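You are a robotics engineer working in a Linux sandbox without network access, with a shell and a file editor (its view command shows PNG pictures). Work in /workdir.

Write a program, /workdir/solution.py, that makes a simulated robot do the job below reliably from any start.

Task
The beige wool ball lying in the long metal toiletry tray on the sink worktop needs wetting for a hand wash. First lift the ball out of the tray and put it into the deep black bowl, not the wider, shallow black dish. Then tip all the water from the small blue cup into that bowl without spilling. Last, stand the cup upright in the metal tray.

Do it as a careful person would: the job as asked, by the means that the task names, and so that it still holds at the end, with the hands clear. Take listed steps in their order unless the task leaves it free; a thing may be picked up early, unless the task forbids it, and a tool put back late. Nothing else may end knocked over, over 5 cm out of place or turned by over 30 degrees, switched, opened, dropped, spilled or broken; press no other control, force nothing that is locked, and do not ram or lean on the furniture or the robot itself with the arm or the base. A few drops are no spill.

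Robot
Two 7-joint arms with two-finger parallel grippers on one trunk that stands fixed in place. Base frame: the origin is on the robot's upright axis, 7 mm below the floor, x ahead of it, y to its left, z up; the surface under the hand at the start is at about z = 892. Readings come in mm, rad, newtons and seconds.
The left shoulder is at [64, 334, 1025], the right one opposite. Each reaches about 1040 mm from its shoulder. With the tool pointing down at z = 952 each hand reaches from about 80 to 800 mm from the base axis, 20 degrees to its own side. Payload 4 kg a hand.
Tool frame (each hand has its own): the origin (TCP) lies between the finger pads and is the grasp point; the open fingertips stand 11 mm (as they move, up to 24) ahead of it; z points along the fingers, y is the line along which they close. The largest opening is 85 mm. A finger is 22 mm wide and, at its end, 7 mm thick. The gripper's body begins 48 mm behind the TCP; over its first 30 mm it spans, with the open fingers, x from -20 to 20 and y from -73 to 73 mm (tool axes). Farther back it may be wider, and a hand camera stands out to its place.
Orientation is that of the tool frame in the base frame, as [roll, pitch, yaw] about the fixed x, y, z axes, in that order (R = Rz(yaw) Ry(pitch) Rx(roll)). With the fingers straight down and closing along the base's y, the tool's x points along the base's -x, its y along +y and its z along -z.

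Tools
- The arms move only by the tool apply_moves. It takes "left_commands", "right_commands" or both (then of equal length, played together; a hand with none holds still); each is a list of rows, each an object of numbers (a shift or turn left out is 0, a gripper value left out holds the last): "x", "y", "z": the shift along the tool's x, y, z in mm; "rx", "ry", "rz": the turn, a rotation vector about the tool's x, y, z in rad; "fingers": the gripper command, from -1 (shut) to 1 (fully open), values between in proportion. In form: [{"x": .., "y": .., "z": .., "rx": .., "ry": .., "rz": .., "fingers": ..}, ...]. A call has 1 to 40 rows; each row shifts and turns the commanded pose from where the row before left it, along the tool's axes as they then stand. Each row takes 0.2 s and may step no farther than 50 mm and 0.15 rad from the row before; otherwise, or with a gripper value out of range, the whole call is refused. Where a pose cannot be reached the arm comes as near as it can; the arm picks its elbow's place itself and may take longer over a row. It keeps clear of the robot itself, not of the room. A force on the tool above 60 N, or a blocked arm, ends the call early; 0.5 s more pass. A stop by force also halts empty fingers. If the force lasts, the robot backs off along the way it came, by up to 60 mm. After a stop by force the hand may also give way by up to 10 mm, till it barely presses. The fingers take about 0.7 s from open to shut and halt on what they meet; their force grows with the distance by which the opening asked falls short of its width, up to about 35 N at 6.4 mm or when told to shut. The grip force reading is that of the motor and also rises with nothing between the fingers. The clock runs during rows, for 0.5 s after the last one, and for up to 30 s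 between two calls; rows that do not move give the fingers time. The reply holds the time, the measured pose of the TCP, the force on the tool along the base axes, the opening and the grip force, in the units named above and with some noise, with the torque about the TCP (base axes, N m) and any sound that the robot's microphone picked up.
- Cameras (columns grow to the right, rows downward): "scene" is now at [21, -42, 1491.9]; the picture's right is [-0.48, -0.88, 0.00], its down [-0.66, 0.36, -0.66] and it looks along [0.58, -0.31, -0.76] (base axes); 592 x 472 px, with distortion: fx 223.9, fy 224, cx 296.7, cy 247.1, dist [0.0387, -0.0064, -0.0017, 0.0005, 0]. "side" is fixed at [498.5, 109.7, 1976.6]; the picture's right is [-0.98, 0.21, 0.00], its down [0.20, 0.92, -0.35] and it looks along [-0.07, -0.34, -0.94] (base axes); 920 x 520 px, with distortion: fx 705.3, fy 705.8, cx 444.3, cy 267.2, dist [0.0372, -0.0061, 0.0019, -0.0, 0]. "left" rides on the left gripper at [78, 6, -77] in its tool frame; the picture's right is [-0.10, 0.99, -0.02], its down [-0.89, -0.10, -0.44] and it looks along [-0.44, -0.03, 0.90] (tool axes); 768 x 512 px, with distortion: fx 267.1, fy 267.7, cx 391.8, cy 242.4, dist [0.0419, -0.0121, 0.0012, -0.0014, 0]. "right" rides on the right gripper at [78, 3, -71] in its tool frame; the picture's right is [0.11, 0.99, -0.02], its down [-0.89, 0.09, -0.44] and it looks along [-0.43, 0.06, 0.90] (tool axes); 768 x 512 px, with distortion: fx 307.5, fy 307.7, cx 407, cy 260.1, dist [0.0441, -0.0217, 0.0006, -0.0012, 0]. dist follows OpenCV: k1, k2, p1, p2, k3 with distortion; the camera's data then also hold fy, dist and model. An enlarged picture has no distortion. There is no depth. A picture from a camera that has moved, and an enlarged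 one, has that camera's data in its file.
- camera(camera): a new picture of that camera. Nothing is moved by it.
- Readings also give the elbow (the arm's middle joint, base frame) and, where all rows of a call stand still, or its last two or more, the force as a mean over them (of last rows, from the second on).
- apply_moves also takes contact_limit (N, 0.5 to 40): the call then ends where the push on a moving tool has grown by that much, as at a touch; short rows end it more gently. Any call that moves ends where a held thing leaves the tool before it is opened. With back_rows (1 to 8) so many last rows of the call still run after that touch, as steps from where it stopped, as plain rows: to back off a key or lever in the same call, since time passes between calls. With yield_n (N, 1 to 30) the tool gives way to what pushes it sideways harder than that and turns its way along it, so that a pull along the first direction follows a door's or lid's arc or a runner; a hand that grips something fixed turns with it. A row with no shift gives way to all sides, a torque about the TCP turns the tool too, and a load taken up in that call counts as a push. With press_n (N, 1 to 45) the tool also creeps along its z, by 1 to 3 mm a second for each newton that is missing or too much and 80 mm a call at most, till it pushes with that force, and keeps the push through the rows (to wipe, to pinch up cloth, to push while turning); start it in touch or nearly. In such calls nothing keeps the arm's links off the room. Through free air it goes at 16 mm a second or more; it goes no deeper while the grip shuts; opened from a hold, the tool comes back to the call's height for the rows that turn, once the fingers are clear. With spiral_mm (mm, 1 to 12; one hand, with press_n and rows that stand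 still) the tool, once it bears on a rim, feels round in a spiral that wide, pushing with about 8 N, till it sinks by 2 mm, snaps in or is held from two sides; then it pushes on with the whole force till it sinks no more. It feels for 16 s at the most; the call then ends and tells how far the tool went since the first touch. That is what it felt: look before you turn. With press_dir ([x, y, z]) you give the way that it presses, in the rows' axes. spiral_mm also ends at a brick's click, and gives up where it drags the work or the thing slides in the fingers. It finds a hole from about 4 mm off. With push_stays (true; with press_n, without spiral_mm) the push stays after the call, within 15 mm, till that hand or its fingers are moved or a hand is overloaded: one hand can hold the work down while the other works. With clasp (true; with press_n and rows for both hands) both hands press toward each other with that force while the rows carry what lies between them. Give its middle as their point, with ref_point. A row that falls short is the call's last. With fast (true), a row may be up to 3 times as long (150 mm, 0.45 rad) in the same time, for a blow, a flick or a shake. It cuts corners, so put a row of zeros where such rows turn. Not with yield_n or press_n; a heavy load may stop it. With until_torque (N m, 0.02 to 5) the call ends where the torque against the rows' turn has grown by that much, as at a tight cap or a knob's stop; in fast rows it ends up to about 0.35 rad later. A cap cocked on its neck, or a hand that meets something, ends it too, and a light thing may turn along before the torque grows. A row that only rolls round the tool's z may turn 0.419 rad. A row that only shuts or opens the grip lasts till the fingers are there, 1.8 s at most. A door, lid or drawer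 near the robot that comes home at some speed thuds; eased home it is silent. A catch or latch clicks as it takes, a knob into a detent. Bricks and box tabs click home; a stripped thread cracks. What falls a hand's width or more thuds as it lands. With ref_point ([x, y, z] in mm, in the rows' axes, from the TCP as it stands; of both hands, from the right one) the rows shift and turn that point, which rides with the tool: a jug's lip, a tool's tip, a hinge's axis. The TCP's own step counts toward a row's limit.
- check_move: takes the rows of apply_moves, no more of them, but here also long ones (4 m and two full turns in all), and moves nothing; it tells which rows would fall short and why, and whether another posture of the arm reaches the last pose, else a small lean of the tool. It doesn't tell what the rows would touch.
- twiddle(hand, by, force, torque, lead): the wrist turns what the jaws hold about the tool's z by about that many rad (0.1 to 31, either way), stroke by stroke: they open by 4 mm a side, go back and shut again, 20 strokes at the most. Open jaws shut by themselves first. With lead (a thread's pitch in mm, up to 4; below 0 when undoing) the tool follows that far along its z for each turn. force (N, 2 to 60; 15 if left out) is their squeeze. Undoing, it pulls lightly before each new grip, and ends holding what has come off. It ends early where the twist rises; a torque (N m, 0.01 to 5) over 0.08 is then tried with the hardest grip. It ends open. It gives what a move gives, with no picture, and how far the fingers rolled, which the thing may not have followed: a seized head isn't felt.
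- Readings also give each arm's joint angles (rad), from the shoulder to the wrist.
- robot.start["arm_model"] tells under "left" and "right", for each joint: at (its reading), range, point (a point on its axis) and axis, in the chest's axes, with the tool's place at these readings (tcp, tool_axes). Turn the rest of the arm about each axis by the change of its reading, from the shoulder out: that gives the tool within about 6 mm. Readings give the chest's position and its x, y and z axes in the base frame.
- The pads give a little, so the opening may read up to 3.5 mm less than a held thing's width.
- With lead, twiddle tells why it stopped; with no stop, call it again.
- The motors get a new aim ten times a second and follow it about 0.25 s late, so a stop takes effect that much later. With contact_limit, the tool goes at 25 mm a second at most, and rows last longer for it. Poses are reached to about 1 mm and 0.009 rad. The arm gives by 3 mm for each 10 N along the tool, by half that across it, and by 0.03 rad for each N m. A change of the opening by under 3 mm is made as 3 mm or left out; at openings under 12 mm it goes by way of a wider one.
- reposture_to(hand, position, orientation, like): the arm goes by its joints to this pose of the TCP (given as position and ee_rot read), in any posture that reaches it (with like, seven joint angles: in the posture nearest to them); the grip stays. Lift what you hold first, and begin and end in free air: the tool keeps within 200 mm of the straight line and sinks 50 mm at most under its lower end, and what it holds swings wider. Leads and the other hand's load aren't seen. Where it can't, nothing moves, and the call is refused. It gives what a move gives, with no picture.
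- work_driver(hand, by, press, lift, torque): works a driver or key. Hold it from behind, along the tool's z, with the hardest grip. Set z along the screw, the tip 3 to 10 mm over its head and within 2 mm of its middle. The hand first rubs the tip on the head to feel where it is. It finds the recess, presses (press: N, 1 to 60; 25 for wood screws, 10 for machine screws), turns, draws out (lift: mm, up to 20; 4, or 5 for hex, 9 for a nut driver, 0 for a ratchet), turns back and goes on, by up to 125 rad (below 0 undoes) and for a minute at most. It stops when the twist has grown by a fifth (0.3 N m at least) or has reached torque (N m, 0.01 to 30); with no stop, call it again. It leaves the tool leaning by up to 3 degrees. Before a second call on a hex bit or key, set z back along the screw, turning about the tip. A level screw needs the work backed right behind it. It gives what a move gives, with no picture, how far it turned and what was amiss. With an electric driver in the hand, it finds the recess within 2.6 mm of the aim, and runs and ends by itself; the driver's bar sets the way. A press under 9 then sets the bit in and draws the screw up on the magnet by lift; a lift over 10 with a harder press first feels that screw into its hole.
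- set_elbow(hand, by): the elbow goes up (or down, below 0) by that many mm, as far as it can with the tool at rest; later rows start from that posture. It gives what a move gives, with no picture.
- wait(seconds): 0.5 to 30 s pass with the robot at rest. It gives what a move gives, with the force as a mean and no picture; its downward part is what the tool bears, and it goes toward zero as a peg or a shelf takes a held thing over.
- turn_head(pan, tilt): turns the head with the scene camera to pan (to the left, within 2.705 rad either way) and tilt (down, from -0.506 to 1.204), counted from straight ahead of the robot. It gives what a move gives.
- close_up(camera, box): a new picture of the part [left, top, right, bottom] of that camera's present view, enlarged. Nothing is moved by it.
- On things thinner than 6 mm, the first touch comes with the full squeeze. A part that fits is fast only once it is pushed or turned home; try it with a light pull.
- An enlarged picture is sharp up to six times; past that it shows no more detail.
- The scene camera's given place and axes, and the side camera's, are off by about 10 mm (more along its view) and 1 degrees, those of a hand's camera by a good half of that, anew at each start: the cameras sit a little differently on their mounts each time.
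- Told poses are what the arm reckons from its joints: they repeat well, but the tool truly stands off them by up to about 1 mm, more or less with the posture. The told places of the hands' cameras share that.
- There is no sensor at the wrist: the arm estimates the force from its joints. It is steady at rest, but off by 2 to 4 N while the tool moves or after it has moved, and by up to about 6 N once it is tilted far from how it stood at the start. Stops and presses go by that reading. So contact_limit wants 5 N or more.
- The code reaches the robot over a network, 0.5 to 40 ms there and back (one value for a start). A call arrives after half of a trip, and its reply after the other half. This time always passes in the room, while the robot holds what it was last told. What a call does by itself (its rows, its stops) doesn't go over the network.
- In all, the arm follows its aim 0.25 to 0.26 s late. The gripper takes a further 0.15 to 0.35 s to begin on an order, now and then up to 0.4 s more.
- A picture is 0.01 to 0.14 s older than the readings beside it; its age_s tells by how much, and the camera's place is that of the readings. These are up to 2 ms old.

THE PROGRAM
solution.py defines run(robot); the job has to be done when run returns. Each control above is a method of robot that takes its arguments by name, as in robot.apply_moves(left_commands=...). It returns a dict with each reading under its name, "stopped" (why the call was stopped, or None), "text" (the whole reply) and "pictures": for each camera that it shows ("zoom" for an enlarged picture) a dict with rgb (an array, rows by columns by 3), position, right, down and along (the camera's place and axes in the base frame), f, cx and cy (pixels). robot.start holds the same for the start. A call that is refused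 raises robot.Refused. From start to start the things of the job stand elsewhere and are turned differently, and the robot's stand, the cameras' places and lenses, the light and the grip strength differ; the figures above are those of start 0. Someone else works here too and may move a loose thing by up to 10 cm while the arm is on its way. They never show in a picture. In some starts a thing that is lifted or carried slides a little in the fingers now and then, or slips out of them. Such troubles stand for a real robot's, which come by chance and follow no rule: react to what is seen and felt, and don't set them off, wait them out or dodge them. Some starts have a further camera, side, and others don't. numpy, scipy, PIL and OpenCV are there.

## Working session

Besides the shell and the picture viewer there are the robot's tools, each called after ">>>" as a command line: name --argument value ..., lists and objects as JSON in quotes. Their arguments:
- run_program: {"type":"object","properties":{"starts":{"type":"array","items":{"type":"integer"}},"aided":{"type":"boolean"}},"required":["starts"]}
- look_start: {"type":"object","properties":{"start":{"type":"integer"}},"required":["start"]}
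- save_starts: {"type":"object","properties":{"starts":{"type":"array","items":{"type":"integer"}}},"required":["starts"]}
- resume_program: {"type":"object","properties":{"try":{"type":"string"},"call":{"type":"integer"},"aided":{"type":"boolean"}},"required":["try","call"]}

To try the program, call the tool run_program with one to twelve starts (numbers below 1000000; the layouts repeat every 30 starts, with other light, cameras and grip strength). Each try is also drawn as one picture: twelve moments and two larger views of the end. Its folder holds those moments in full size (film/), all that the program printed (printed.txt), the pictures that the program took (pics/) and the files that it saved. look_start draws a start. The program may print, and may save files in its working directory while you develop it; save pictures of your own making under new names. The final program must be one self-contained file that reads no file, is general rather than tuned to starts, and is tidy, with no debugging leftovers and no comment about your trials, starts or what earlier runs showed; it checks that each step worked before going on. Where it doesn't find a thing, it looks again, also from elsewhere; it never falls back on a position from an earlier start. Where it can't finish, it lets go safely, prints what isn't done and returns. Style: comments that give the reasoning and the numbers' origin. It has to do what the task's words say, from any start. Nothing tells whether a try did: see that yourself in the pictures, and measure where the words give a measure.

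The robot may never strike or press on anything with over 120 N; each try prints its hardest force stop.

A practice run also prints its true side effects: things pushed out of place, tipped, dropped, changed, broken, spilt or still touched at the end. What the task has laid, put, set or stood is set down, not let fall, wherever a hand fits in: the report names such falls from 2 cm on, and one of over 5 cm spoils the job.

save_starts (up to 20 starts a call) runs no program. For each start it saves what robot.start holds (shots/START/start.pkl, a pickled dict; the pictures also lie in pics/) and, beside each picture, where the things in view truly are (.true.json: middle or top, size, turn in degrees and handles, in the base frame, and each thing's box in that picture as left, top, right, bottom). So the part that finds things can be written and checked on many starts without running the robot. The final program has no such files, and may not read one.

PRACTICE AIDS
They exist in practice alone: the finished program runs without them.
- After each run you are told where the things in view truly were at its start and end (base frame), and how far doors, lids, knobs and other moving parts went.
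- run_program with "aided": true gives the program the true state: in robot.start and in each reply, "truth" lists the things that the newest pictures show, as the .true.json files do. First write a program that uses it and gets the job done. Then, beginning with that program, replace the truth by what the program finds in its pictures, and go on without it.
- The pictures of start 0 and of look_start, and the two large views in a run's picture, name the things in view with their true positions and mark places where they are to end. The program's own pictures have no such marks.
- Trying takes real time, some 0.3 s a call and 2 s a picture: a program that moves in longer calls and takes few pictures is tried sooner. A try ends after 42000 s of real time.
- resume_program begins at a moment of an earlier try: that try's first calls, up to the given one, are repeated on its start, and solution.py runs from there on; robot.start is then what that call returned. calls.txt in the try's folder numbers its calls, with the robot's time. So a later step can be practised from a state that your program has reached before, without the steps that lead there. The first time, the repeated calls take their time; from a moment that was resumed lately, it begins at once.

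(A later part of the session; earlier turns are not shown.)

View /workdir/dev/z.png

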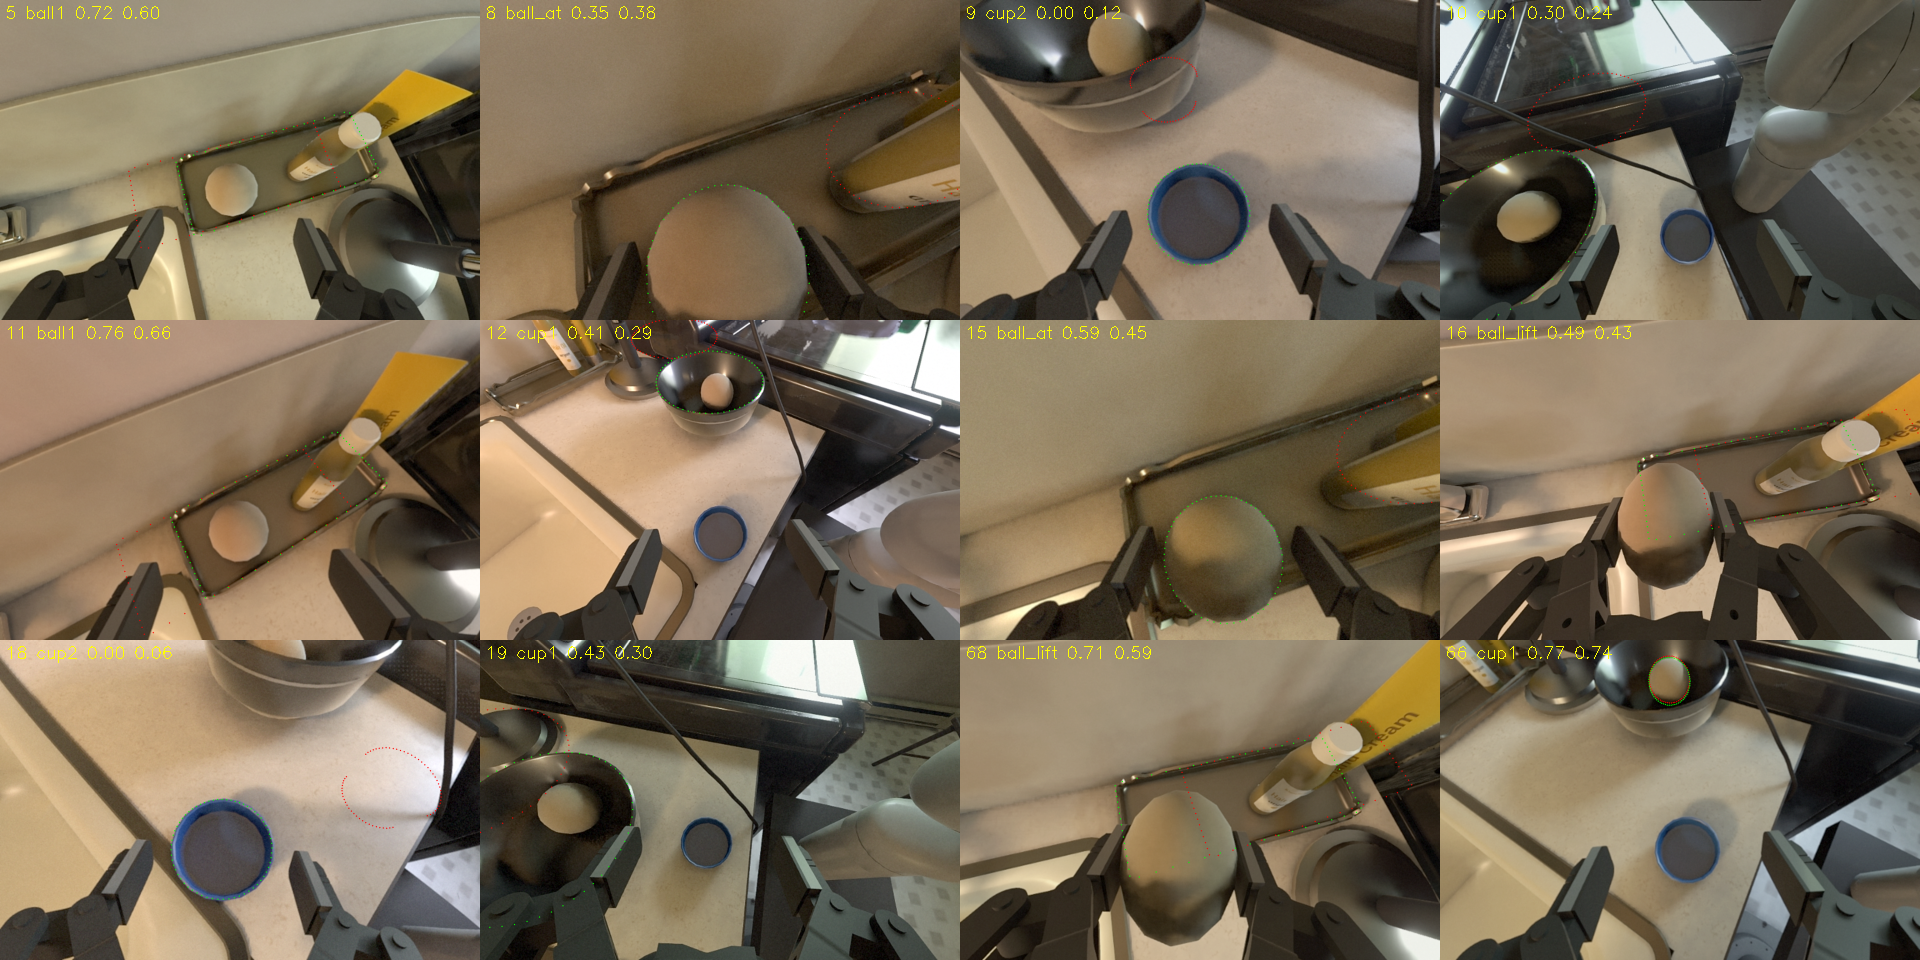

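```bash
cd /workdir/dev; ls; wc -l src/*; cat src/a_motion.py
```

```text
ball_test.py
bias_test.py
calib_test.py
common.py
cord_test.py
drops.py
fake.py
find_test.py
finger_test.py
kin.py
m_right0.png
m_right1.png
m_scene0.png
m_scene1.png
m_side0.png
m_side1.png
mont.py
pt.sh
ref.pkl
ref2.pkl
ref3.pkl
ref_test.py
scene_test.py
src
t.py
track_test.py
var.py
w.py
z.png
z1.png
  254 src/a_motion.py
  118 src/aided1.py
  159 src/aided2.py
  153 src/aided3.py
  111 src/b_sight.py
  130 src/c_things.py
   84 src/d_scene.py
  251 src/old_motion.py
   45 src/pourtest.py
   36 src/survey_only.py
 1341 total
import itertools
from collections import namedtuple

import cv2
import numpy as np
from scipy.ndimage import map_coordinates, maximum_filter
from scipy.optimize import least_squares
from scipy.spatial.transform import Rotation

UP = np.array([0.0, 0.0, 1.0])
OPEN = 85.0  # the largest opening of the fingers
FLOOR = 3.5  # the floors of tray and bowl lie so far above the worktop
STEP = 10.0  # between the places at which a thing is sought

Pose = namedtuple("Pose", "p R")  # place of the TCP; the tool's axes as columns


class Trouble(Exception):
    """A step did not work; the message says what was seen or felt."""


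# ---------------------------------------------------------------- geometry

def norm(v):
    return np.linalg.norm(v, axis=-1)


def unit(v):
    v = np.asarray(v, float)
    return v / np.maximum(norm(v), 1e-9)[..., None]


def turn(rotation_vector):
    return Rotation.from_rotvec(rotation_vector).as_matrix()


def turn_of(matrix):
    return Rotation.from_matrix(matrix).as_rotvec()


def level(heading):
    """The level unit vector so many degrees to the left of straight ahead."""
    angle = np.radians(heading)
    return np.stack([np.cos(angle), np.sin(angle), np.zeros_like(angle)], -1)


def heading_of(v):
    return np.degrees(np.arctan2(v[1], v[0]))


def at_height(p, z):
    return np.array([p[0], p[1], z])


def aim(heading, tilt):
    """Tool axes with the fingers swung from straight down by `tilt` degrees toward `heading`.

    They close along a level line, and the hand's camera is on the upper side.
    """
    s, c = np.sin(np.radians(tilt)), np.cos(np.radians(tilt))
    x, z = c * level(heading) + s * UP, s * level(heading) - c * UP
    return np.column_stack([x, np.cross(z, x), z])


def shifted(pose, back=0.0, up=0.0):
    """The pose drawn back along its fingers and raised."""
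    return Pose(pose.p - back * pose.R[:, 2] + up * UP, pose.R)


def between(a, b, share):
    return Pose(a.p + share * (b.p - a.p), a.R @ turn(share * turn_of(a.R.T @ b.R)))


def span(a, b):
    """The size of a move in mm; a turn counts with a row's limits, 50 mm to 0.15 rad."""
    return max(norm(b.p - a.p), norm(turn_of(a.R.T @ b.R)) * 50 / 0.15)


def off_segment(points, a, b):
    """Distance of points from the straight piece between a and b."""
    a, way = np.asarray(a, float), np.subtract(b, a)
    share = np.clip((points - a) @ way / (way @ way), 0, 1)
    return norm(points - a - share[..., None] * way)


# ---------------------------------------------------------------- the arm

# The open hand as spheres (x, y, z, radius) in the tool frame, from the gripper's data and from
# its outline as the other hand's camera shows it. On both sides: the fingertip's corners, pad,
# knuckle, links, palm, the block under the base and the housing on the wrist. On the axis: base
# and wrist. Last, the hand's camera.
HAND = np.array(
    [(x, side * y, z, r) for side in (-1, 1) for x, y, z, r in (
        (-6, 46, 9, 7), (6, 46, 9, 7), (0, 46, -12, 12), (0, 59, -40, 14), (0, 59, -62, 13),
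        (0, 57, -85, 13), (0, 30, -62, 20), (-45, 8, -96, 14), (-45, 8, -112, 14),
        (60, 28, -157, 21))]
    + [(0, 0, z, 40) for z in range(-125, -320, -38)] + [(82, 0, -96, 26)], float)


def hand_spheres(opening):
    """The hand's spheres with the fingers (all that is ahead of the palm) at this opening."""
    spheres = HAND.copy()
    spheres[:, 1] -= np.sign(HAND[:, 1]) * (HAND[:, 2] > -48) * (OPEN - opening) / 2
    return spheres


class Arm:
    """One arm: its kinematics, a chooser of safe paths, and checked moves."""

    def __init__(self, robot, hand):
        self.robot, self.hand, self.reply = robot, hand, robot.start
        model = robot.start["arm_model"][hand]
        chest, axes = np.array(robot.start["chest position"]), np.array(robot.start["chest axes"])
        self.q0 = np.array(model["at"])
        self.low, self.high = np.array(model["range"]).T
        self.points = chest + np.array(model["point"]) @ axes
        self.axes = unit(np.array(model["axis"]) @ axes)
        self.tool = Pose(chest + np.array(model["tcp"]) @ axes,
                         (np.array(model["tool_axes"]) @ axes).T)

    def reading(self, name):
        return np.array(self.reply[f"{self.hand}_{name}"], float)

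    @property
    def pose(self):
        return Pose(self.reading("position"),
                    Rotation.from_euler("xyz", self.reading("ee_rot")).as_matrix())

    @property
    def width(self):
        return float(self.reading("width"))

    def forward(self, q):
        """Tool poses, joint places and joint axes for rows of joint angles."""
        R, shift = np.tile(np.eye(3), (len(q), 1, 1)), np.zeros((len(q), 3))
        places, axes = [], []
        for point, axis, angle in zip(self.points, self.axes, (q - self.q0).T):
            places.append(R @ point + shift)
            axes.append(R @ axis)
            R = R @ turn(angle[:, None] * axis)
            shift = places[-1] - R @ point
        tool = Pose(R @ self.tool.p + shift, R @ self.tool.R)
        return tool, np.stack(places, 1), np.stack(axes, 1)

    def inverse(self, q, goal, rounds):
        """Joint angles for the goal with the least change from q, which is how the arm moves."""
        lever = 300.0  # mm from wrist to TCP: makes shifts and turns comparable
        for _ in range(rounds):
            tool, places, axes = self.forward(q)
            miss = np.hstack([(goal.p - tool.p) / lever, turn_of(goal.R @ tool.R.swapaxes(1, 2))])
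            J = np.concatenate([np.cross(axes, tool.p[:, None] - places) / lever, axes], 2)
            step = J @ np.linalg.solve(J.swapaxes(1, 2) @ J + 1e-4 * np.eye(6), miss[..., None])
            step = step[..., 0] / np.maximum(1, np.abs(step).max(1) / 0.3)
            q = np.clip(q + step, self.low, self.high)
        return q

    def rate(self, paths, obstacles, opening):
        """Cost of each path (equally many poses, from where the hand is); inf if it won't do.

        The arm is led along them in thought. Nearness to an obstacle or to a joint's end costs,
        and so does travel of the joints, which shoots up where the wrist is nearly straight.
        An obstacle is a pair: its distance from given points, and the room wanted round it.
        """
        q = np.tile(self.reading("joint angles"), (len(paths), 1))
        paths = [[self.pose] + list(path) for path in paths]
        room = np.full((len(obstacles), len(q)), np.inf)
        play, miss, travel = np.full(len(q), np.inf), np.zeros(len(q)), np.zeros(len(q))
        along = np.linspace(0, 1, 7)[:, None]
        hand = hand_spheres(opening)
        radii = np.r_[hand[:, 3], [50] * 2 * len(along)]  # the links are under 100 mm thick
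        for k in range(1, len(paths[0])):
            a, b = (Pose(*map(np.array, zip(*(path[i] for path in paths)))) for i in (k - 1, k))
            swing = turn_of(a.R.swapaxes(1, 2) @ b.R)
            steps = int(max(span(path[k - 1], path[k]) for path in paths) / 25) + 1
            for share in np.arange(1, steps + 1) / steps:
                goal = Pose(a.p + share * (b.p - a.p), a.R @ turn(share * swing))
                before, q = q, self.inverse(q, goal, 2)
                tool, places, _ = self.forward(q)
                spheres = np.hstack(
                    [tool.p[:, None] + hand[:, :3] @ tool.R.swapaxes(1, 2)]
                    + [places[:, [j]] * (1 - along) + places[:, [j + 2]] * along for j in (1, 3)])
                for i, (distance, _) in enumerate(obstacles):
                    room[i] = np.minimum(room[i], (distance(spheres) - radii).min(1))
                play = np.minimum(play, np.minimum(q - self.low, self.high - q).min(1))
                miss = np.maximum(miss, norm(tool.p - goal.p))
                travel += norm(q - before)
        wanted = np.array([[wanted] for _, wanted in obstacles])
        cost = (10 * (np.maximum(0, 1 - room / wanted) ** 2).sum(0)
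                + 4 * np.maximum(0, 1 - play / 0.3) ** 2 + 0.2 * travel)
        self.debug = room, play, miss, travel  #DEV
        return np.where((miss < 3) & (room.min(0) > 0), cost, np.inf)

    def choose(self, options, obstacles, purpose, opening=OPEN):
        """The best path of options (extra cost, path)."""
        extra, paths = zip(*options)
        cost = self.rate(paths, obstacles, opening) + extra
        if not np.isfinite(cost.min()):
            raise Trouble(f"there is no clear way to {purpose}")
        i = int(np.argmin(cost)); z = paths[i][-1].R[:, 2]  #DEV
        dev(f"  plan {purpose}: #{i} of {np.isfinite(cost).sum()}/{len(cost)} cost {cost[i]:.1f} head {heading_of(z):.0f} tilt {np.degrees(np.arccos(-z[2])):.0f} room", self.debug[0][:, i].round(), "play %.2f miss %.1f travel %.1f" % tuple(d[i] for d in self.debug[1:]))  #DEV
        return paths[int(np.argmin(cost))]

    def rows(self, rows, **options):
        self.reply = self.robot.apply_moves(**{f"{self.hand}_commands": rows}, **options)
        return self.reply["stopped"]

    def follow(self, path, pace=40.0, touch=None):
        """Moves through the poses at up to `pace` mm a row, easing in and out.

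        With `touch` (N) the move may end at a contact, and tells whether it did.
        """
        path = [self.pose] + list(path)
        marks = np.cumsum([0] + [span(a, b) + 1e-6 for a, b in zip(path, path[1:])])
        # The speed grows over the first three rows and fades over the last three.
        count = int(marks[-1] / pace) + 4
        speeds = np.minimum(np.minimum(np.arange(count), np.arange(count)[::-1]) + 0.5, 3)
        stations = np.interp(np.cumsum(speeds) / speeds.sum() * marks[-1], marks, range(len(path)))
        rows, last = [], path[0]
        for station in stations:
            k = min(int(station), len(path) - 2)
            pose = between(path[k], path[k + 1], station - k)
            step = np.r_[last.R.T @ (pose.p - last.p), turn_of(last.R.T @ pose.R)]
            rows.append(dict(zip(("x", "y", "z", "rx", "ry", "rz"), step.tolist())))
            last = pose
        for first in range(0, len(rows), 40):
            stopped = self.rows(rows[first:first + 40], **({"contact_limit": touch} if touch else {"fast": True} if pace > 50 else {}))
            if stopped and touch:
                return True
            if stopped:
                raise Trouble(f"a move was stopped: {stopped}")
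        if span(self.pose, path[-1]) > 15:
            raise Trouble("the arm fell short of its aim")
        return False

    def fingers(self, opening):
        """Drives the fingers to an opening in mm; the still row lets them settle."""
        command = float(np.clip(2 * opening / OPEN - 1, -1, 1))
        self.rows([{"fingers": command}] * 2)

    def raise_elbow(self):
        """Moves of the hand let the elbow drift sideways; this puts it back on top."""
        self.reply = self.robot.set_elbow(hand=self.hand, by=300)

    def reposture(self, pose):
        """Goes to the pose by the joints, into the posture with the elbow up and the wrist bent down."""
        swing = np.radians(heading_of(pose.p - 300 * pose.R[:, 2] - self.points[1]))
        seed = np.array([[swing * np.sign(self.axes[0, 2]), 0.3, 0, 1.5, 0, 1.2, 0]])
        self.reply = self.robot.reposture_to(
            hand=self.hand, position=pose.p.tolist(),
            orientation=Rotation.from_matrix(pose.R).as_euler("xyz").tolist(),
            like=self.inverse(seed, pose, 40)[0].tolist())
        if self.reply["stopped"]:
            raise Trouble(f"a move was stopped: {self.reply['stopped']}")
```

```bash
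cd /workdir/dev; cat src/b_sight.py src/c_things.py
```

```text
# ---------------------------------------------------------------- seeing

class View:
    """A picture of the hand's camera, as maps in which each thing stands out from its ground.

    The maps are made of logarithms, so their steps don't depend on exposure or colour cast.
    """

    def __init__(self, picture, tool, mount, blind=()):
        """`blind` lists spheres in the tool frame that block the view: the fingers and their load."""
        self.tool, self.mount = tool, mount
        self.told = Pose(np.array(picture["position"]),
                         np.column_stack([picture[axis] for axis in ("right", "down", "along")]))
        self.focal = np.array([picture["f"], picture.get("fy", picture["f"])])
        self.middle = np.array([picture["cx"], picture["cy"]])
        self.lens = np.array(picture.get("dist", np.zeros(5)))
        # Adding 12 grey levels keeps the grain of black things small.
        logs = np.log(cv2.GaussianBlur(picture["rgb"].astype(np.float32), (0, 0), 1.0) + 12)
        self.whole = logs.mean(2)
        for *centre, radius in blind:
            edge = self.project(horizon(tool.p + tool.R @ centre, radius, self.eye.p, 24))
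            cv2.fillConvexPoly(logs, np.int32(edge[np.isfinite(edge[:, 0])]), (np.nan,) * 3)
        light, warm = logs.mean(2), logs[..., 0] - logs[..., 2]
        # Most of what is bright is the cream of worktop and sink. The ball is up to 0.25 warmer
        # than that, the yellow toiletries far more.
        warm -= np.median(warm[light > np.nanmedian(light)])
        self.maps = {"dark": -light, "blue": -warm, "beige": light + np.minimum(warm, 0.9 - 2 * warm)}

    @property
    def eye(self):
        """Where the camera truly is: the told place, shifted and turned by its mount's error."""
        return Pose(self.told.p + self.told.R @ self.mount[:3], self.told.R @ turn(self.mount[3:]))

    def project(self, points):
        """Pixels of points; NaN for those that are beside or behind the camera."""
        eye = self.eye
        x, y, z = np.moveaxis((points - eye.p) @ eye.R, -1, 0)
        z = np.where(z > 0.45 * np.hypot(x, y), z, np.nan)
        x, y = x / z, y / z
        k1, k2, p1, p2, k3 = self.lens
        r = x * x + y * y
        stretch = 1 + r * (k1 + r * (k2 + r * k3)) + 2 * (p1 * y + p2 * x)
        return np.stack([x * stretch + p2 * r, y * stretch + p1 * r], -1) * self.focal + self.middle


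def horizon(centre, radius, eye, count):
    """The outline of spheres as seen from the eye, anticlockwise."""
    radius = np.asarray(radius)[..., None]
    toward, share = unit(eye - centre), np.minimum(radius / norm(eye - centre)[..., None], 1)
    across = unit(np.cross(toward, (1, 0, 0)))
    axes = np.stack([across, np.cross(toward, across)], -2) * (radius * np.sqrt(1 - share ** 2))[..., None]
    return (centre + radius * share * toward)[..., None, :] + circle(count)[:, :2] @ axes


def circle(count):
    return level(np.arange(count) * 360 / count)


def read(image, pixels):
    return map_coordinates(image, np.nan_to_num([pixels[..., 1], pixels[..., 0]], nan=-9), order=1, cval=np.nan)


def outward(pixels):
    """The normals of an outline that runs anticlockwise in the picture."""
    return unit(np.gradient(pixels, axis=-2))[..., ::-1] * (-1, 1)


def fall(image, pixels, reach, shift=0):
    """By how much the map falls outward across outlines (moved out by `shift`) within a reach."""
    normals = outward(pixels)
    return read(image, pixels + (shift - reach) * normals) - read(image, pixels + (shift + reach) * normals)


def fit(outlines, start, slack, reaches=(8, 5, 3, 2)):
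    """Changes numbers till the outlines that they give lie on edges of the pictures.

    outlines(numbers) lists (map, pixels, full contrast); slack is how far each number may be
    off. Each round seeks the steepest fall of the map across the outline, within a reach in
    pixels; faint edges and those that disagree with the rest count little.
    """
    def traced(change):
        return np.vstack([pixels for _, pixels, _ in outlines(start + slack * change)])

    change, units = np.zeros(len(start)), np.eye(len(start))
    for reach in reaches:
        ticks = np.linspace(-reach, reach, 21)
        gaps, trust, normals = [], [], []
        for image, pixels, full in outlines(start + slack * change):
            normals.append(outward(pixels))
            falls = fall(image, pixels, 1.5, ticks[:, None, None])
            gaps.append(ticks[falls.argmax(0)])
            trust.append(np.clip(2 * np.nan_to_num(falls.max(0)) / full, 0, 1) ** 2)
        gaps, trust, normals = map(np.concatenate, (gaps, trust, normals))
        here = traced(change)
        J = np.nan_to_num([((traced(change + 0.01 * u) - here) * normals).sum(1) / 0.01 for u in units])
        step = np.zeros(len(start))
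        for spread in np.linspace(1, 0.25, 8) * reach:
            weighed = J * trust / (1 + ((gaps - step @ J) / spread) ** 2)
            step = np.linalg.solve(weighed @ J.T + units, weighed @ gaps - change)
        change += step
    return start + slack * change


def grid(*axes):
    return np.stack(np.meshgrid(*axes, indexing="ij"), -1).reshape(-1, len(axes))


def around(middle, reach):
    return middle + np.arange(-reach, reach + 1, STEP)


# ---------------------------------------------------------------- the things

class Thing:
    """A thing of the job, known by its outline.

    Its numbers are x, y and z of its foot and its size. A kind of thing names the MAP on which it
    is higher than its ground, the step that counts as FULL contrast there, and the score above
    which it is CLEAR: about midway between those of the thing itself and of look-alikes.
    """

    def __init__(self, numbers, views):
        self.numbers, self.views = numbers, list(views)

    @property
    def foot(self):
        return self.numbers[:3].copy()

    @property
    def size(self):
        return self.numbers[3]

    @classmethod
    def trace(cls, numbers, view, count=64):
        return view.maps[cls.MAP], view.project(cls.outline(numbers, view.eye.p, count)), cls.FULL

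    @classmethod
    def edges(cls, candidates, view, blur):
        """The contrast at each point of the candidates' outlines, if they may be `blur` mm off."""
        image, pixels, _ = cls.trace(candidates, view, 24 if blur else 64)
        reach = 2 + blur * view.focal[0] / norm(candidates[:, :3] - view.eye.p)
        return fall(image, pixels, reach[:, None, None])

    @classmethod
    def score(cls, candidates, views, blur=0):
        """The share of each candidate's outline that shows; a few hidden parts don't count."""
        shown = np.clip(np.hstack([cls.edges(candidates, view, blur) for view in views]) / cls.FULL, 0, 1)
        least = 0.7 * shown.shape[1] / np.sqrt(len(views))
        return np.nansum(shown, 1) / np.maximum(np.isfinite(shown).sum(1), least)

    @classmethod
    def find(cls, views, candidates, slack):
        """Fits the most promising candidates to the views; gives the best and its score."""
        scores = np.concatenate([cls.score(candidates[first:first + 5000], views, STEP / 2)
                                 for first in range(0, len(candidates), 5000)])
        fits = []
        while len(fits) < 5 and scores.max() >= 0:
            start = candidates[scores.argmax()]
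            scores[norm(candidates[:, :2] - start[:2]) < 1.5 * STEP] = -1
            fits.append(fit(lambda numbers: [cls.trace(numbers, view) for view in views], start, slack))
        scores = cls.score(np.array(fits), views)
        cls.last = scores, np.array(fits)  #DEV
        return cls(fits[scores.argmax()], views), scores.max()


class Cup(Thing):
    """Its size is the rim's radius; 68 mm across at the rim, 64 at the base and 30 high."""

    NAME, MAP, FULL, CLEAR = "cup", "blue", 0.5, 0.6
    HEIGHT, BASE = 0.89, 0.94

    @classmethod
    def outline(cls, numbers, eye, count):
        foot, size, out = numbers[..., None, :3], numbers[..., None, 3:], circle(count)
        rim, base = foot + size * (out + cls.HEIGHT * UP), foot + size * cls.BASE * out
        facing = ((eye - rim) * (cls.HEIGHT * out - (1 - cls.BASE) * UP)).sum(-1) > 0
        return np.where(facing[..., None], base, rim)  # the wall shows where it faces the eye


class Bowl(Thing):
    """Its size is the rim's radius; 180 mm across and 83 high, which no shallow dish is.

    The outline is the rim alone, since the glossy outside mirrors the bright worktop.
    """

    NAME, MAP, FULL, CLEAR = "bowl", "dark", 0.6, 0.35
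    HEIGHT = 0.92
    # The inside from the middle to the rim's outer edge: radius and height, in sizes.
    PROFILE = np.array([(0, 0.05), (0.5, 0.05), (0.72, 0.2), (0.87, 0.5), (0.97, 0.92), (1.03, 0.92)])

    @classmethod
    def outline(cls, numbers, eye, count):
        return numbers[..., None, :3] + numbers[..., None, 3:] * (circle(count) + cls.HEIGHT * UP)


class Ball(Thing):
    """Its size is its radius; it is about as wide as the cup."""

    NAME, MAP, FULL, CLEAR = "ball", "beige", 0.2, 0.5

    @classmethod
    def outline(cls, numbers, eye, count):
        return horizon(numbers[..., :3] + 0.97 * numbers[..., 3:] * UP, numbers[..., 3], eye, count)

    @classmethod
    def edges(cls, candidates, view, blur):
        """On the bare worktop its edge is faint, but it is sharp, and the wool inside is even."""
        if blur:
            return super().edges(candidates, view, blur)
        image, pixels, _ = cls.trace(candidates, view)
        return 3 * (fall(image, pixels, 2) - np.abs(fall(image, pixels, 2, -4)))


class Tray(Thing):
    """Its size is its length, and a fifth number its heading; 279 by 108 mm and 17 high."""

    NAME, MAP, FULL, CLEAR = "tray", "dark", 0.3, 0.4
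    WIDTH, HEIGHT = 0.387, 0.062

    @classmethod
    def outline(cls, numbers, eye, count):
        corners = np.array([(1, 1), (-1, 1), (-1, -1), (1, -1), (1, 1)]) * (0.5, cls.WIDTH / 2)
        shares = (np.arange(count)[:, None] + 0.5) * 4 / count
        along, across = (np.interp(shares, range(5), values) for values in corners.T)
        foot, size, heading = numbers[..., None, :3], numbers[..., None, 3:4], numbers[..., 4:]
        return foot + size * (along * level(heading) + across * level(heading + 90) + cls.HEIGHT * UP)

    @classmethod
    def edges(cls, candidates, view, blur):
        """Sink, tap and wall frame oblongs too, but only the tray is dark all over its floor.

        Its polished rim is both dark and bright, so the contrast is always taken well apart.
        """
        image, pixels, _ = cls.trace(candidates, view, 24)
        middle = pixels.mean(1, keepdims=True)
        floor, ground = (np.nan_to_num(read(image, middle + scale * (pixels - middle)), nan=np.nanmedian(image))
                         for scale in (0.7, 1.3))
        darker = np.median(floor, 1) - np.percentile(ground, 25, axis=1)
        return np.minimum(super().edges(candidates, view, 7), darker[:, None] - 0.2)
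```

```bash
cd /workdir/dev; cat src/d_scene.py
```

```text
def fingertips():
    """The outlines of the open pads in the tool frame, where the camera sees past them.

    From the gripper's data: 22 mm wide, 11 ahead of the TCP; the upper corner is chamfered.
    """
    corners = np.array([(-11, 0, -20), (-11, 0, 11), (8.3, 0, 11), (8.3, 6, 11)]) + (0, OPEN / 2, 0)
    line = np.vstack([np.linspace(a, b, count, endpoint=False)
                      for a, b, count in zip(corners, corners[1:], (24, 16, 12))])
    return np.array([line * (1, -1, 1), line[::-1]])


class Scene:
    """What the right hand's camera has shown of the worktop and the things on it."""

    def __init__(self):
        self.mount = np.zeros(6)  # the camera's shift and turn on its bracket
        self.fingers = self.top = self.cup = self.bowl = self.ball = self.tray = self.cord = None

    def take_in(self, views):
        """Finds everything in views of the open hand from several sides."""
        self.find_fingers(views)
        # Only the cup is blue, so it is sought at all heights of a worktop. It tells the others'
        # level and, roughly, their sizes.
        places = np.arange(150, 1050, STEP), np.arange(-550, 100, STEP)
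        self.cup = need(*Cup.find(views, grid(*places, np.arange(810, 1050, 15), [35]), (10, 10, 20, 3)))
        top, size = self.cup.numbers[2:]
        self.bowl = need(*Bowl.find(views, grid(*places, [top], size * np.array([2.5, 2.66, 2.8])), (10, 10, 3, 6)))
        self.ball = need(*Ball.find(views, grid(*places, [top + FLOOR], [size]), (10, 10, 5, 2)))
        self.top = self.bowl.numbers[2] = top
        self.ball.numbers[2] = top + FLOOR
        self.adjust(self.cup, self.bowl, self.ball)
        x, y, _ = self.ball.foot
        self.tray = need(*Tray.find(views[-1:], grid(around(x, 130), around(y, 200), [self.top], [8.24 * self.cup.size], np.arange(65, 116, 5)), (10, 10, 0, 5, 3)))
        self.cord = self.find_cord(views)

    def find_fingers(self, views):
        """The fingers show how far the camera is off its told place: by up to some 20 mm."""
        view = views[0]
        dark = -np.max([view.whole for view in views], 0)  # only they are dark in every view
        tips = view.tool.p + fingertips() @ view.tool.R.T
        self.fingers = lambda: [(dark, pixels, 0.5) for pixels in view.project(tips)]
        self.mount[:] = 0
        shifts = grid(np.arange(-12, 13, 1.5), np.arange(-12, 13, 1.5), np.arange(-27, 28, 3))
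        pixels = view.project(tips - (shifts @ view.told.R.T)[:, None, None])
        self.mount[:3] = shifts[np.nansum(np.minimum(fall(dark, pixels, 3), 0.8), (1, 2)).argmax()]

    def adjust(self, *things):
        """Fits the camera's mount, the worktop's height and the things to all their views at once."""
        lifts = [thing.foot[2] - self.top for thing in things]

        def outlines(numbers):
            self.mount[:], self.top = numbers[:6], numbers[6]
            for thing, lift, (x, y, size) in zip(things, lifts, numbers[7:].reshape(-1, 3)):
                thing.numbers = np.array([x, y, self.top + lift, size])
            return self.fingers() + [thing.trace(thing.numbers, view) for thing in things for view in thing.views]

        start = np.hstack([self.mount, self.top] + [thing.numbers[[0, 1, 3]] for thing in things])
        slack = [4, 4, 4, 0.008, 0.008, 0.008, 10] + [5, 5, 2] * len(things)
        outlines(fit(outlines, start, slack, (5, 3, 2, 2)))

    def find_cord(self, views):
        """The hair dryer's cord: a thin dark line that rises from the worktop's front to the back."""
        thin = [np.clip(cv2.morphologyEx(view.whole, cv2.MORPH_BLACKHAT, np.ones((13, 13))) / 0.5, 0, 1)
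                * np.isfinite(view.maps["dark"]) for view in views]
        heights = np.linspace(10, 280, 16)[:, None]
        lines = grid(np.arange(150, 450, 12), np.arange(-480, -180, 12), [self.top],
                     np.arange(0.6, 1.1, 0.05), np.arange(-0.45, 0.05, 0.05), [1])
        for step in (12, 4):
            points = lines[:, None, :3] + heights * lines[:, None, 3:]
            scores = sum(np.nansum(read(maximum_filter(image, step // 2 + 1), view.project(points)), 1)
                         for image, view in zip(thin, views))
            best = lines[np.argsort(-scores)[:200]]
            finer = grid(*[(-1, 0, 1), (-1, 0, 1), [0]] * 2) * step / 3 * (1, 1, 0, 0.004, 0.004, 0)
            lines = (best[:, None] + finer).reshape(-1, 6)
        self.cord_score = scores.max() / len(heights)  #DEV
        return best[0, :3], best[0, :3] + 500 * best[0, 3:]


def need(thing, score):
    if score < thing.CLEAR:
        raise Trouble(f"the {thing.NAME} is not to be seen")
    return thing
```

```bash
cd /workdir/dev; cat src/aided2.py; cat src/survey_only.py
```

```text
import pickle
np.set_printoptions(precision=2,suppress=True,linewidth=200)
Round=namedtuple('Round','centre radius')
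PROFILE=np.array([(0,0.05),(0.5,0.05),(0.72,0.2),(0.87,0.5),(0.97,0.92),(1.03,0.92)])
LOG=[]
def dev(*a): LOG.append(' '.join(map(str,a)))
def run(robot):
    j=Job(robot)
    try: j.work()
    except Trouble as e: print('TROUBLE',e);j.look('trouble');j.arm.fingers(OPEN);j.arm.follow([shifted(j.arm.pose,40,60)]);j.look('trouble2')
    finally:
        if type(robot).__name__!='Fake':
            pickle.dump(j.pics,open('pics.pkl','wb'));open('log.txt','w').write('\n'.join(j.log))
BALL,BOWL,CUP,TRAY='wool dryer ball','black bowl','detergent cup','silver tray'
class Job:
    def __init__(self,robot):
        self.robot=robot;self.arm=Arm(robot,'right');self.pics=[];self.log=LOG
        self.T={t['name']:t for t in robot.start['truth']}
        for c in ('right','scene','left'): self.keep('start_'+c,robot.start['pictures'][c])
    def keep(self,tag,p):
        if p is not None:
            p=dict(p);p['rgb']=cv2.imencode('.png',p['rgb'])[1]
            self.pics.append((tag,p,dict(self.T),tuple(self.arm.pose),self.arm.width))
    def look(self,tag,c='right'):
        r=self.robot.camera(camera=c);T=self.T;arm=self.arm
        for t in r['truth']:
            n=t['name']
            if n in T and norm(np.subtract(t['centre'],T[n]['centre']))>3:
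                rel=(arm.pose.R.T@(t['centre']-arm.pose.p)).round(1)
                self.log.append(f"   moved {n} {T[n]['centre']} {t['centre']} tilt {t.get('tilt')} rel {rel}")
                if norm(rel)>30 and tag!='ball_done' and n!='hair dryer cord': print(tag,self.log[-1])
            T[n]=t
        self.keep(tag,r['pictures'][c])
        self.log.append(f"{tag} {arm.reply['time']} w {arm.width} {arm.reading('finger_force')} F {arm.reading('contact_force')} q {arm.reading('joint angles')}")
        if all(n in T for n in (BALL,BOWL,CUP,TRAY)):
            C=lambda n:np.array(T[n]['centre'])
            if not hasattr(self,'top'): self.top=T[BOWL]['foot_top_z'][0];self.rb=T[BALL]['size'][0]/2;self.rc=np.mean(T[CUP]['size'][:2])/2
            self.ball=Round(C(BALL),self.rb)
            self.bowl=Round(at_height(C(BOWL),T[BOWL]['foot_top_z'][1]),np.mean(T[BOWL]['size'][:2])/2)
            self.cup=Round(C(CUP)+UP*self.rc*0.445,self.rc)
            self.tray=C(TRAY),level(T[TRAY]['yaw']-90),T[TRAY]['size'][1]
    def obstacles(self):
        b,r=self.bowl;top=self.top
        def bowl(p):
            f=np.stack([norm(p[...,:2]-b[:2]),p[...,2]-top],-1)
            return np.min([off_segment(f,u*r,v*r) for u,v in zip(PROFILE,PROFILE[1:])],0)
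        c=np.array(self.T['hair dryer cord']['corners']);k=np.argmin(np.abs(c[:,2]-top))
        tc,ta,tl=self.tray;tf=np.cross(UP,ta)
        def corner(p): return norm(np.maximum(0,np.stack([(p-tc)@ta+10,(p-tc)@tf-190],-1)))
        return [(bowl,12),(lambda p:np.where((np.arange(p.shape[1])>20)&(p[...,0]>150),p[...,2]-top,1e3),40),(lambda p:off_segment(p,c[0],c[k])+36,100),(lambda p:off_segment(p,(-60,0,700),(-60,0,1450))-40,60),(lambda p:norm(p-(0,-20,1500))-70,40),(corner,25)]
    def approach(self,name,opts,stages,pace,opening=OPEN):
        arm=self.arm
        for k in range(4):
            c=getattr(self,name)[0]
            path=arm.choose(opts(),self.obstacles(),opts.__name__,opening)
            for i,(a,b) in enumerate(zip([0]+stages,stages)):
                arm.follow(path[a:b],pace);self.look(f'{opts.__name__}{i+1}')
                if norm(getattr(self,name)[0]-c)>3: break
            else: return path
    def work(self):
        robot,arm,look=self.robot,self.arm,self.look
        left=Arm(robot,'left')
        for a,p in ((left,(330.,400,1220)),(arm,(380.,-130,1200))):
            a.follow(a.choose([(0,[Pose(np.array(p),a.pose.R@turn([0,0,r]))]) for r in (-1.2,-.6,0,.6,1.2)],[(lambda p:norm(p-(0,-20,1500))-70,40)],'aside'))
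        look('s0')
        arm.reposture(Pose(np.array([330.,-140,1230]),aim(-30,38)));look('s1')
        arm.follow([Pose(np.array([420.,-120,1210]),aim(-65,33))]);look('s2')
        arm.follow([Pose(np.array([520.,-100,1200]),aim(0,50))]);look('s3');look('s3scene','scene')
        arm.raise_elbow()
        top=self.top;rb=self.rb;rc=self.rc
        def ball():
            for h,t in itertools.product(range(-40,21,10),range(30,66,5)):
                g=Pose(self.ball.centre+2*UP,aim(h,t))
                yield ((t-40)/30)**2,[shifted(g,70,70),shifted(g,50,15),g]
        def drop():
            (b,RB)=self.bowl
            for h,t,side in itertools.product(range(-120,16,15),(15,22,30),(0,60,-60,180)):
                d=Pose(at_height(b,top+4+rb+6)+0.33*RB*level(h+side)-5*aim(h,t)[:,2]*[1,1,0],aim(h,t))
                over=Pose(b+(rb+20)*UP-(RB-5)*level(h),aim(h,35))
                yield (abs(side)==60)*0.5,[Pose(np.array([over.p[0]+60,max(arm.pose.p[1],over.p[1]),over.p[2]+10]),aim(h/2-10,38)),over,Pose(at_height(d.p+b,0)/2+UP*(b[2]+rb-10)-10*level(h),aim(h,30)),shifted(d,0,12),d]
        for attempt in range(3):
            path=self.approach('ball',ball,[1,2],40);g=path[-1]
            if arm.follow([g],10,touch=10): print('touch at ball',arm.reply['stopped'])
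            look('ball_at')
            arm.fingers(2*rb-18);look('ball_grip')
            try:
                arm.follow([shifted(g,0,30),shifted(g,70,70)],25);look('ball_lift')
                if norm(self.ball.centre-arm.pose.p)>30: raise Trouble('not held')
                path=self.approach('bowl',drop,[1,2],40,2*rb+8)
                arm.follow(path[2:4],20)
            except Trouble as e:
                print('T',e);look('lost');look('lostscene','scene');arm.fingers(OPEN);arm.follow([shifted(arm.pose,40,40)]);look('lost2');look('lostscene','scene');continue
            if arm.follow(path[4:],10,touch=7): print('touch in bowl',arm.pose.p-path[4].p,arm.reply['stopped'])
            look('ball_in')
            arm.fingers(2*rb+8)
            arm.follow(path[3:0:-1],20);look('ball_done');arm.fingers(OPEN)
            if norm((self.ball.centre-self.bowl.centre)[:2])<60: break
        dev('ball off',(self.ball.centre-self.bowl.centre).round())
        arm.raise_elbow()
        def cup():
            for h in range(-110,31,10):
                g=Pose(at_height(self.cup.centre,top+24)-4*level(h),aim(h,55))
                yield 0,[shifted(g,40,110),shifted(g,25,30),g]
        for attempt in range(3):
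            path=self.approach('cup',cup,[1,2],40);g=path[-1]
            if arm.follow([g],10,touch=10): print('touch at cup',arm.reply['stopped'])
            look('cup_at')
            arm.fingers(2*rc-9);look('cup_grip')
            try:
                arm.follow([shifted(g,0,25)],10);look('cup_lift')
                if arm.width>2*rc-6 and self.cup.centre[2]>top+0.89*rc+18: break
                print('cup slid');arm.follow([g],4,touch=6);look('cup_back')
            except Trouble as e: print('T',e);look('cup_lost')
            arm.fingers(OPEN);arm.follow(path[1:2]);look('cup_again')
        g=arm.pose;hc=0.89*rc;rim=g.R.T@(self.cup.centre-g.p);rim[1]=0;axis=g.R.T@UP
        ring=np.array([level(a) for a in range(0,360,20)])*(rc-1)@g.R+rim
        body=np.vstack([hand_spheres(2*rc),np.c_[np.vstack([ring-2*axis,ring-(hc-2)*axis]),[2]*36]]);mid=rim-hc/2*axis
        info={}
        def pour():
            b,RB=self.bowl
            spots=np.array([at_height(b,0)+s*RB*level(a) for s in (0.2,0.3,0.4) for a in range(0,360,30)])
            for h in range(-105,16,15):
                R0=aim(h,55);d=level(h+25);lip=rim+rc*R0.T@d
                Rs=turn(np.cross(UP,d)*np.radians(np.arange(0,121,5))[:,None])@R0
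                Rs=turn(UP*np.radians(h-heading_of(Rs[:,:,2].T))[:,None])@Rs
                P=((body[:,:3]-mid)@Rs.swapaxes(1,2))+spots[:,None,None];r=body[:,3]+6
                rr=norm((P-b)[...,:2]);rr=np.clip(RB,rr-r,rr+r)
                need=top+np.interp(rr/RB,*np.vstack([PROFILE,(1.6,0.1)]).T)*RB+r
                e=(r+rb)**2-norm((P-self.ball.centre)[...,:2])**2
                need=np.maximum(need,np.where(e>0,self.ball.centre[2]+np.sqrt(np.abs(e)),0))
                M=spots[:,None]+(need-P[...,2]).max(-1)[...,None]*UP
                L=M+Rs@(lip-mid)
                fall=L[:,4:12,2].mean(1)-b[2]
                wall=(RB-norm((L[:,3:]-b)[...,:2])).min(1);free=(norm((L[:,3:13]-self.ball.centre)[...,:2])-rb).min(1)
                cost=fall/10+(np.maximum(0,35-wall)/10)**2+(np.maximum(0,15-free)/10)**2
                i=cost.argmin()
                path=[Pose(m-R@mid,R) for m,R in zip(M[i],Rs)]
                z=b[2]+hc+15
                near=Pose(at_height(b,z+25)-(RB+rc-10)*level(h),R0)
                info[h]=np.round([h,fall[i],wall[i],free[i]])
                yield cost[i],[Pose(at_height(arm.pose.p,z),arm.pose.R),near,Pose(at_height(path[0].p,max(z,path[0].p[2]+5)),R0)]+path
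        path=self.approach('bowl',pour,[2,3],15,2*rc)
        dev('fall wall free',info[round(heading_of(path[1].R[:,2]))])
        arm.follow(path[3:4],10)
        arm.follow(path[4:14],12);look('pour_a')
        arm.follow(path[14:],25);arm.rows([{}]*5);look('pour_b')
        arm.follow([shifted(p,0,15) for p in path[:2:-1]]+path[2:0:-1],40);look('poured')
        arm.raise_elbow()
        def tray():
            tc,ta,tl=self.tray
            spot=at_height(tc+ta*tl*0.25,top+3.5+hc)
            for h in range(-40,21,5):
                R=aim(h,55);d=Pose(spot-R@rim,R)
                yield 0,[Pose(np.array([arm.pose.p[0]+60,max(spot[1],arm.pose.p[1]),arm.pose.p[2]+10]),aim(h,45)),shifted(d,80,70),shifted(d,0,35),d]
        path=self.approach('tray',tray,[2,3],30)
        print('touch',arm.follow([shifted(path[3],0,-12)],4,touch=6),arm.pose.p-path[3].p);look('tray3')
        arm.fingers(OPEN)
        arm.follow([shifted(path[3],25,30),path[1]],20);look('end')
        dev('t',arm.reply['time'])

import pickle
LOG=[]
def dev(*a): LOG.append(' '.join(map(str,a)))
BALL,BOWL,CUP,TRAY='wool dryer ball','black bowl','detergent cup','silver tray'
def run(robot):
    arm=Arm(robot,'right');left=Arm(robot,'left');pics=[];T={t['name']:t for t in robot.start['truth']}
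    def look(tag):
        r=robot.camera(camera='right');T.update({t['name']:t for t in r['truth']})
        p=dict(r['pictures']['right']);p['rgb']=cv2.imencode('.png',p['rgb'])[1]
        pics.append((tag,p,dict(T),tuple(arm.pose),arm.width))
    head=[(lambda p:norm(p-(0,-20,1500))-70,40)]
    def aside(a,p,m=1.2,pace=40): a.follow(a.choose([(abs(r)*.5,[Pose(np.array(p),a.pose.R@turn([0,0,r]))]) for r in np.linspace(-m,m,5)],head,'aside'),pace)
    try:
        aside(left,(330.,400,1220))
        p0=arm.pose.p
        aside(arm,(min(p0[0],320),p0[1],max(p0[2],1210.)),0.5,20)
        aside(arm,(350.,-130,1220))
        arm.reposture(Pose(np.array([330.,-140,1230]),aim(-30,38)));look('A')
        arm.follow([Pose(np.array([420.,-120,1210]),aim(-65,33))]);look('B')
        arm.follow([Pose(np.array([480.,0,1190]),aim(-55,42))]);look('C')
        arm.follow([Pose(np.array([600.,-80,1200]),aim(-10,48))]);look('D')
        top=T[BOWL]['foot_top_z'][0]
        if int(robot.start['pictures']['right']['cx'])%2:
            arm.raise_elbow()
            c=np.array(T[BALL]['centre']);rb=T[BALL]['size'][0]/2
            path=arm.choose([(((t-40)/30)**2,[shifted(g,70,70),shifted(g,50,15),g]) for t in range(30,66,5) for g in [Pose(c+2*UP,aim(-10,t))]],head,'ball')
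            arm.follow(path);arm.fingers(2*rb-18);g=path[-1]
            arm.follow([shifted(g,0,50)])
            d=Pose(np.array([T[TRAY]['centre'][0]-110,T[TRAY]['centre'][1]+55,g.p[2]-3]),g.R)
            arm.follow([shifted(d,0,50),shifted(d,0,12)]);arm.follow([d],10,touch=7);arm.fingers(OPEN)
            arm.follow([shifted(d,50,15)]);look('w2');arm.follow([shifted(d,70,70)]);look('w1')
            arm.follow([Pose(np.array([600.,-80,1200]),aim(-10,48))]);look('wD')
            arm.follow([Pose(np.array([480.,0,1190]),aim(-55,42))]);look('wC')
    except Trouble as e: print('TROUBLE',e);look('trouble')
    finally: pickle.dump(pics,open('pics.pkl','wb'))
```

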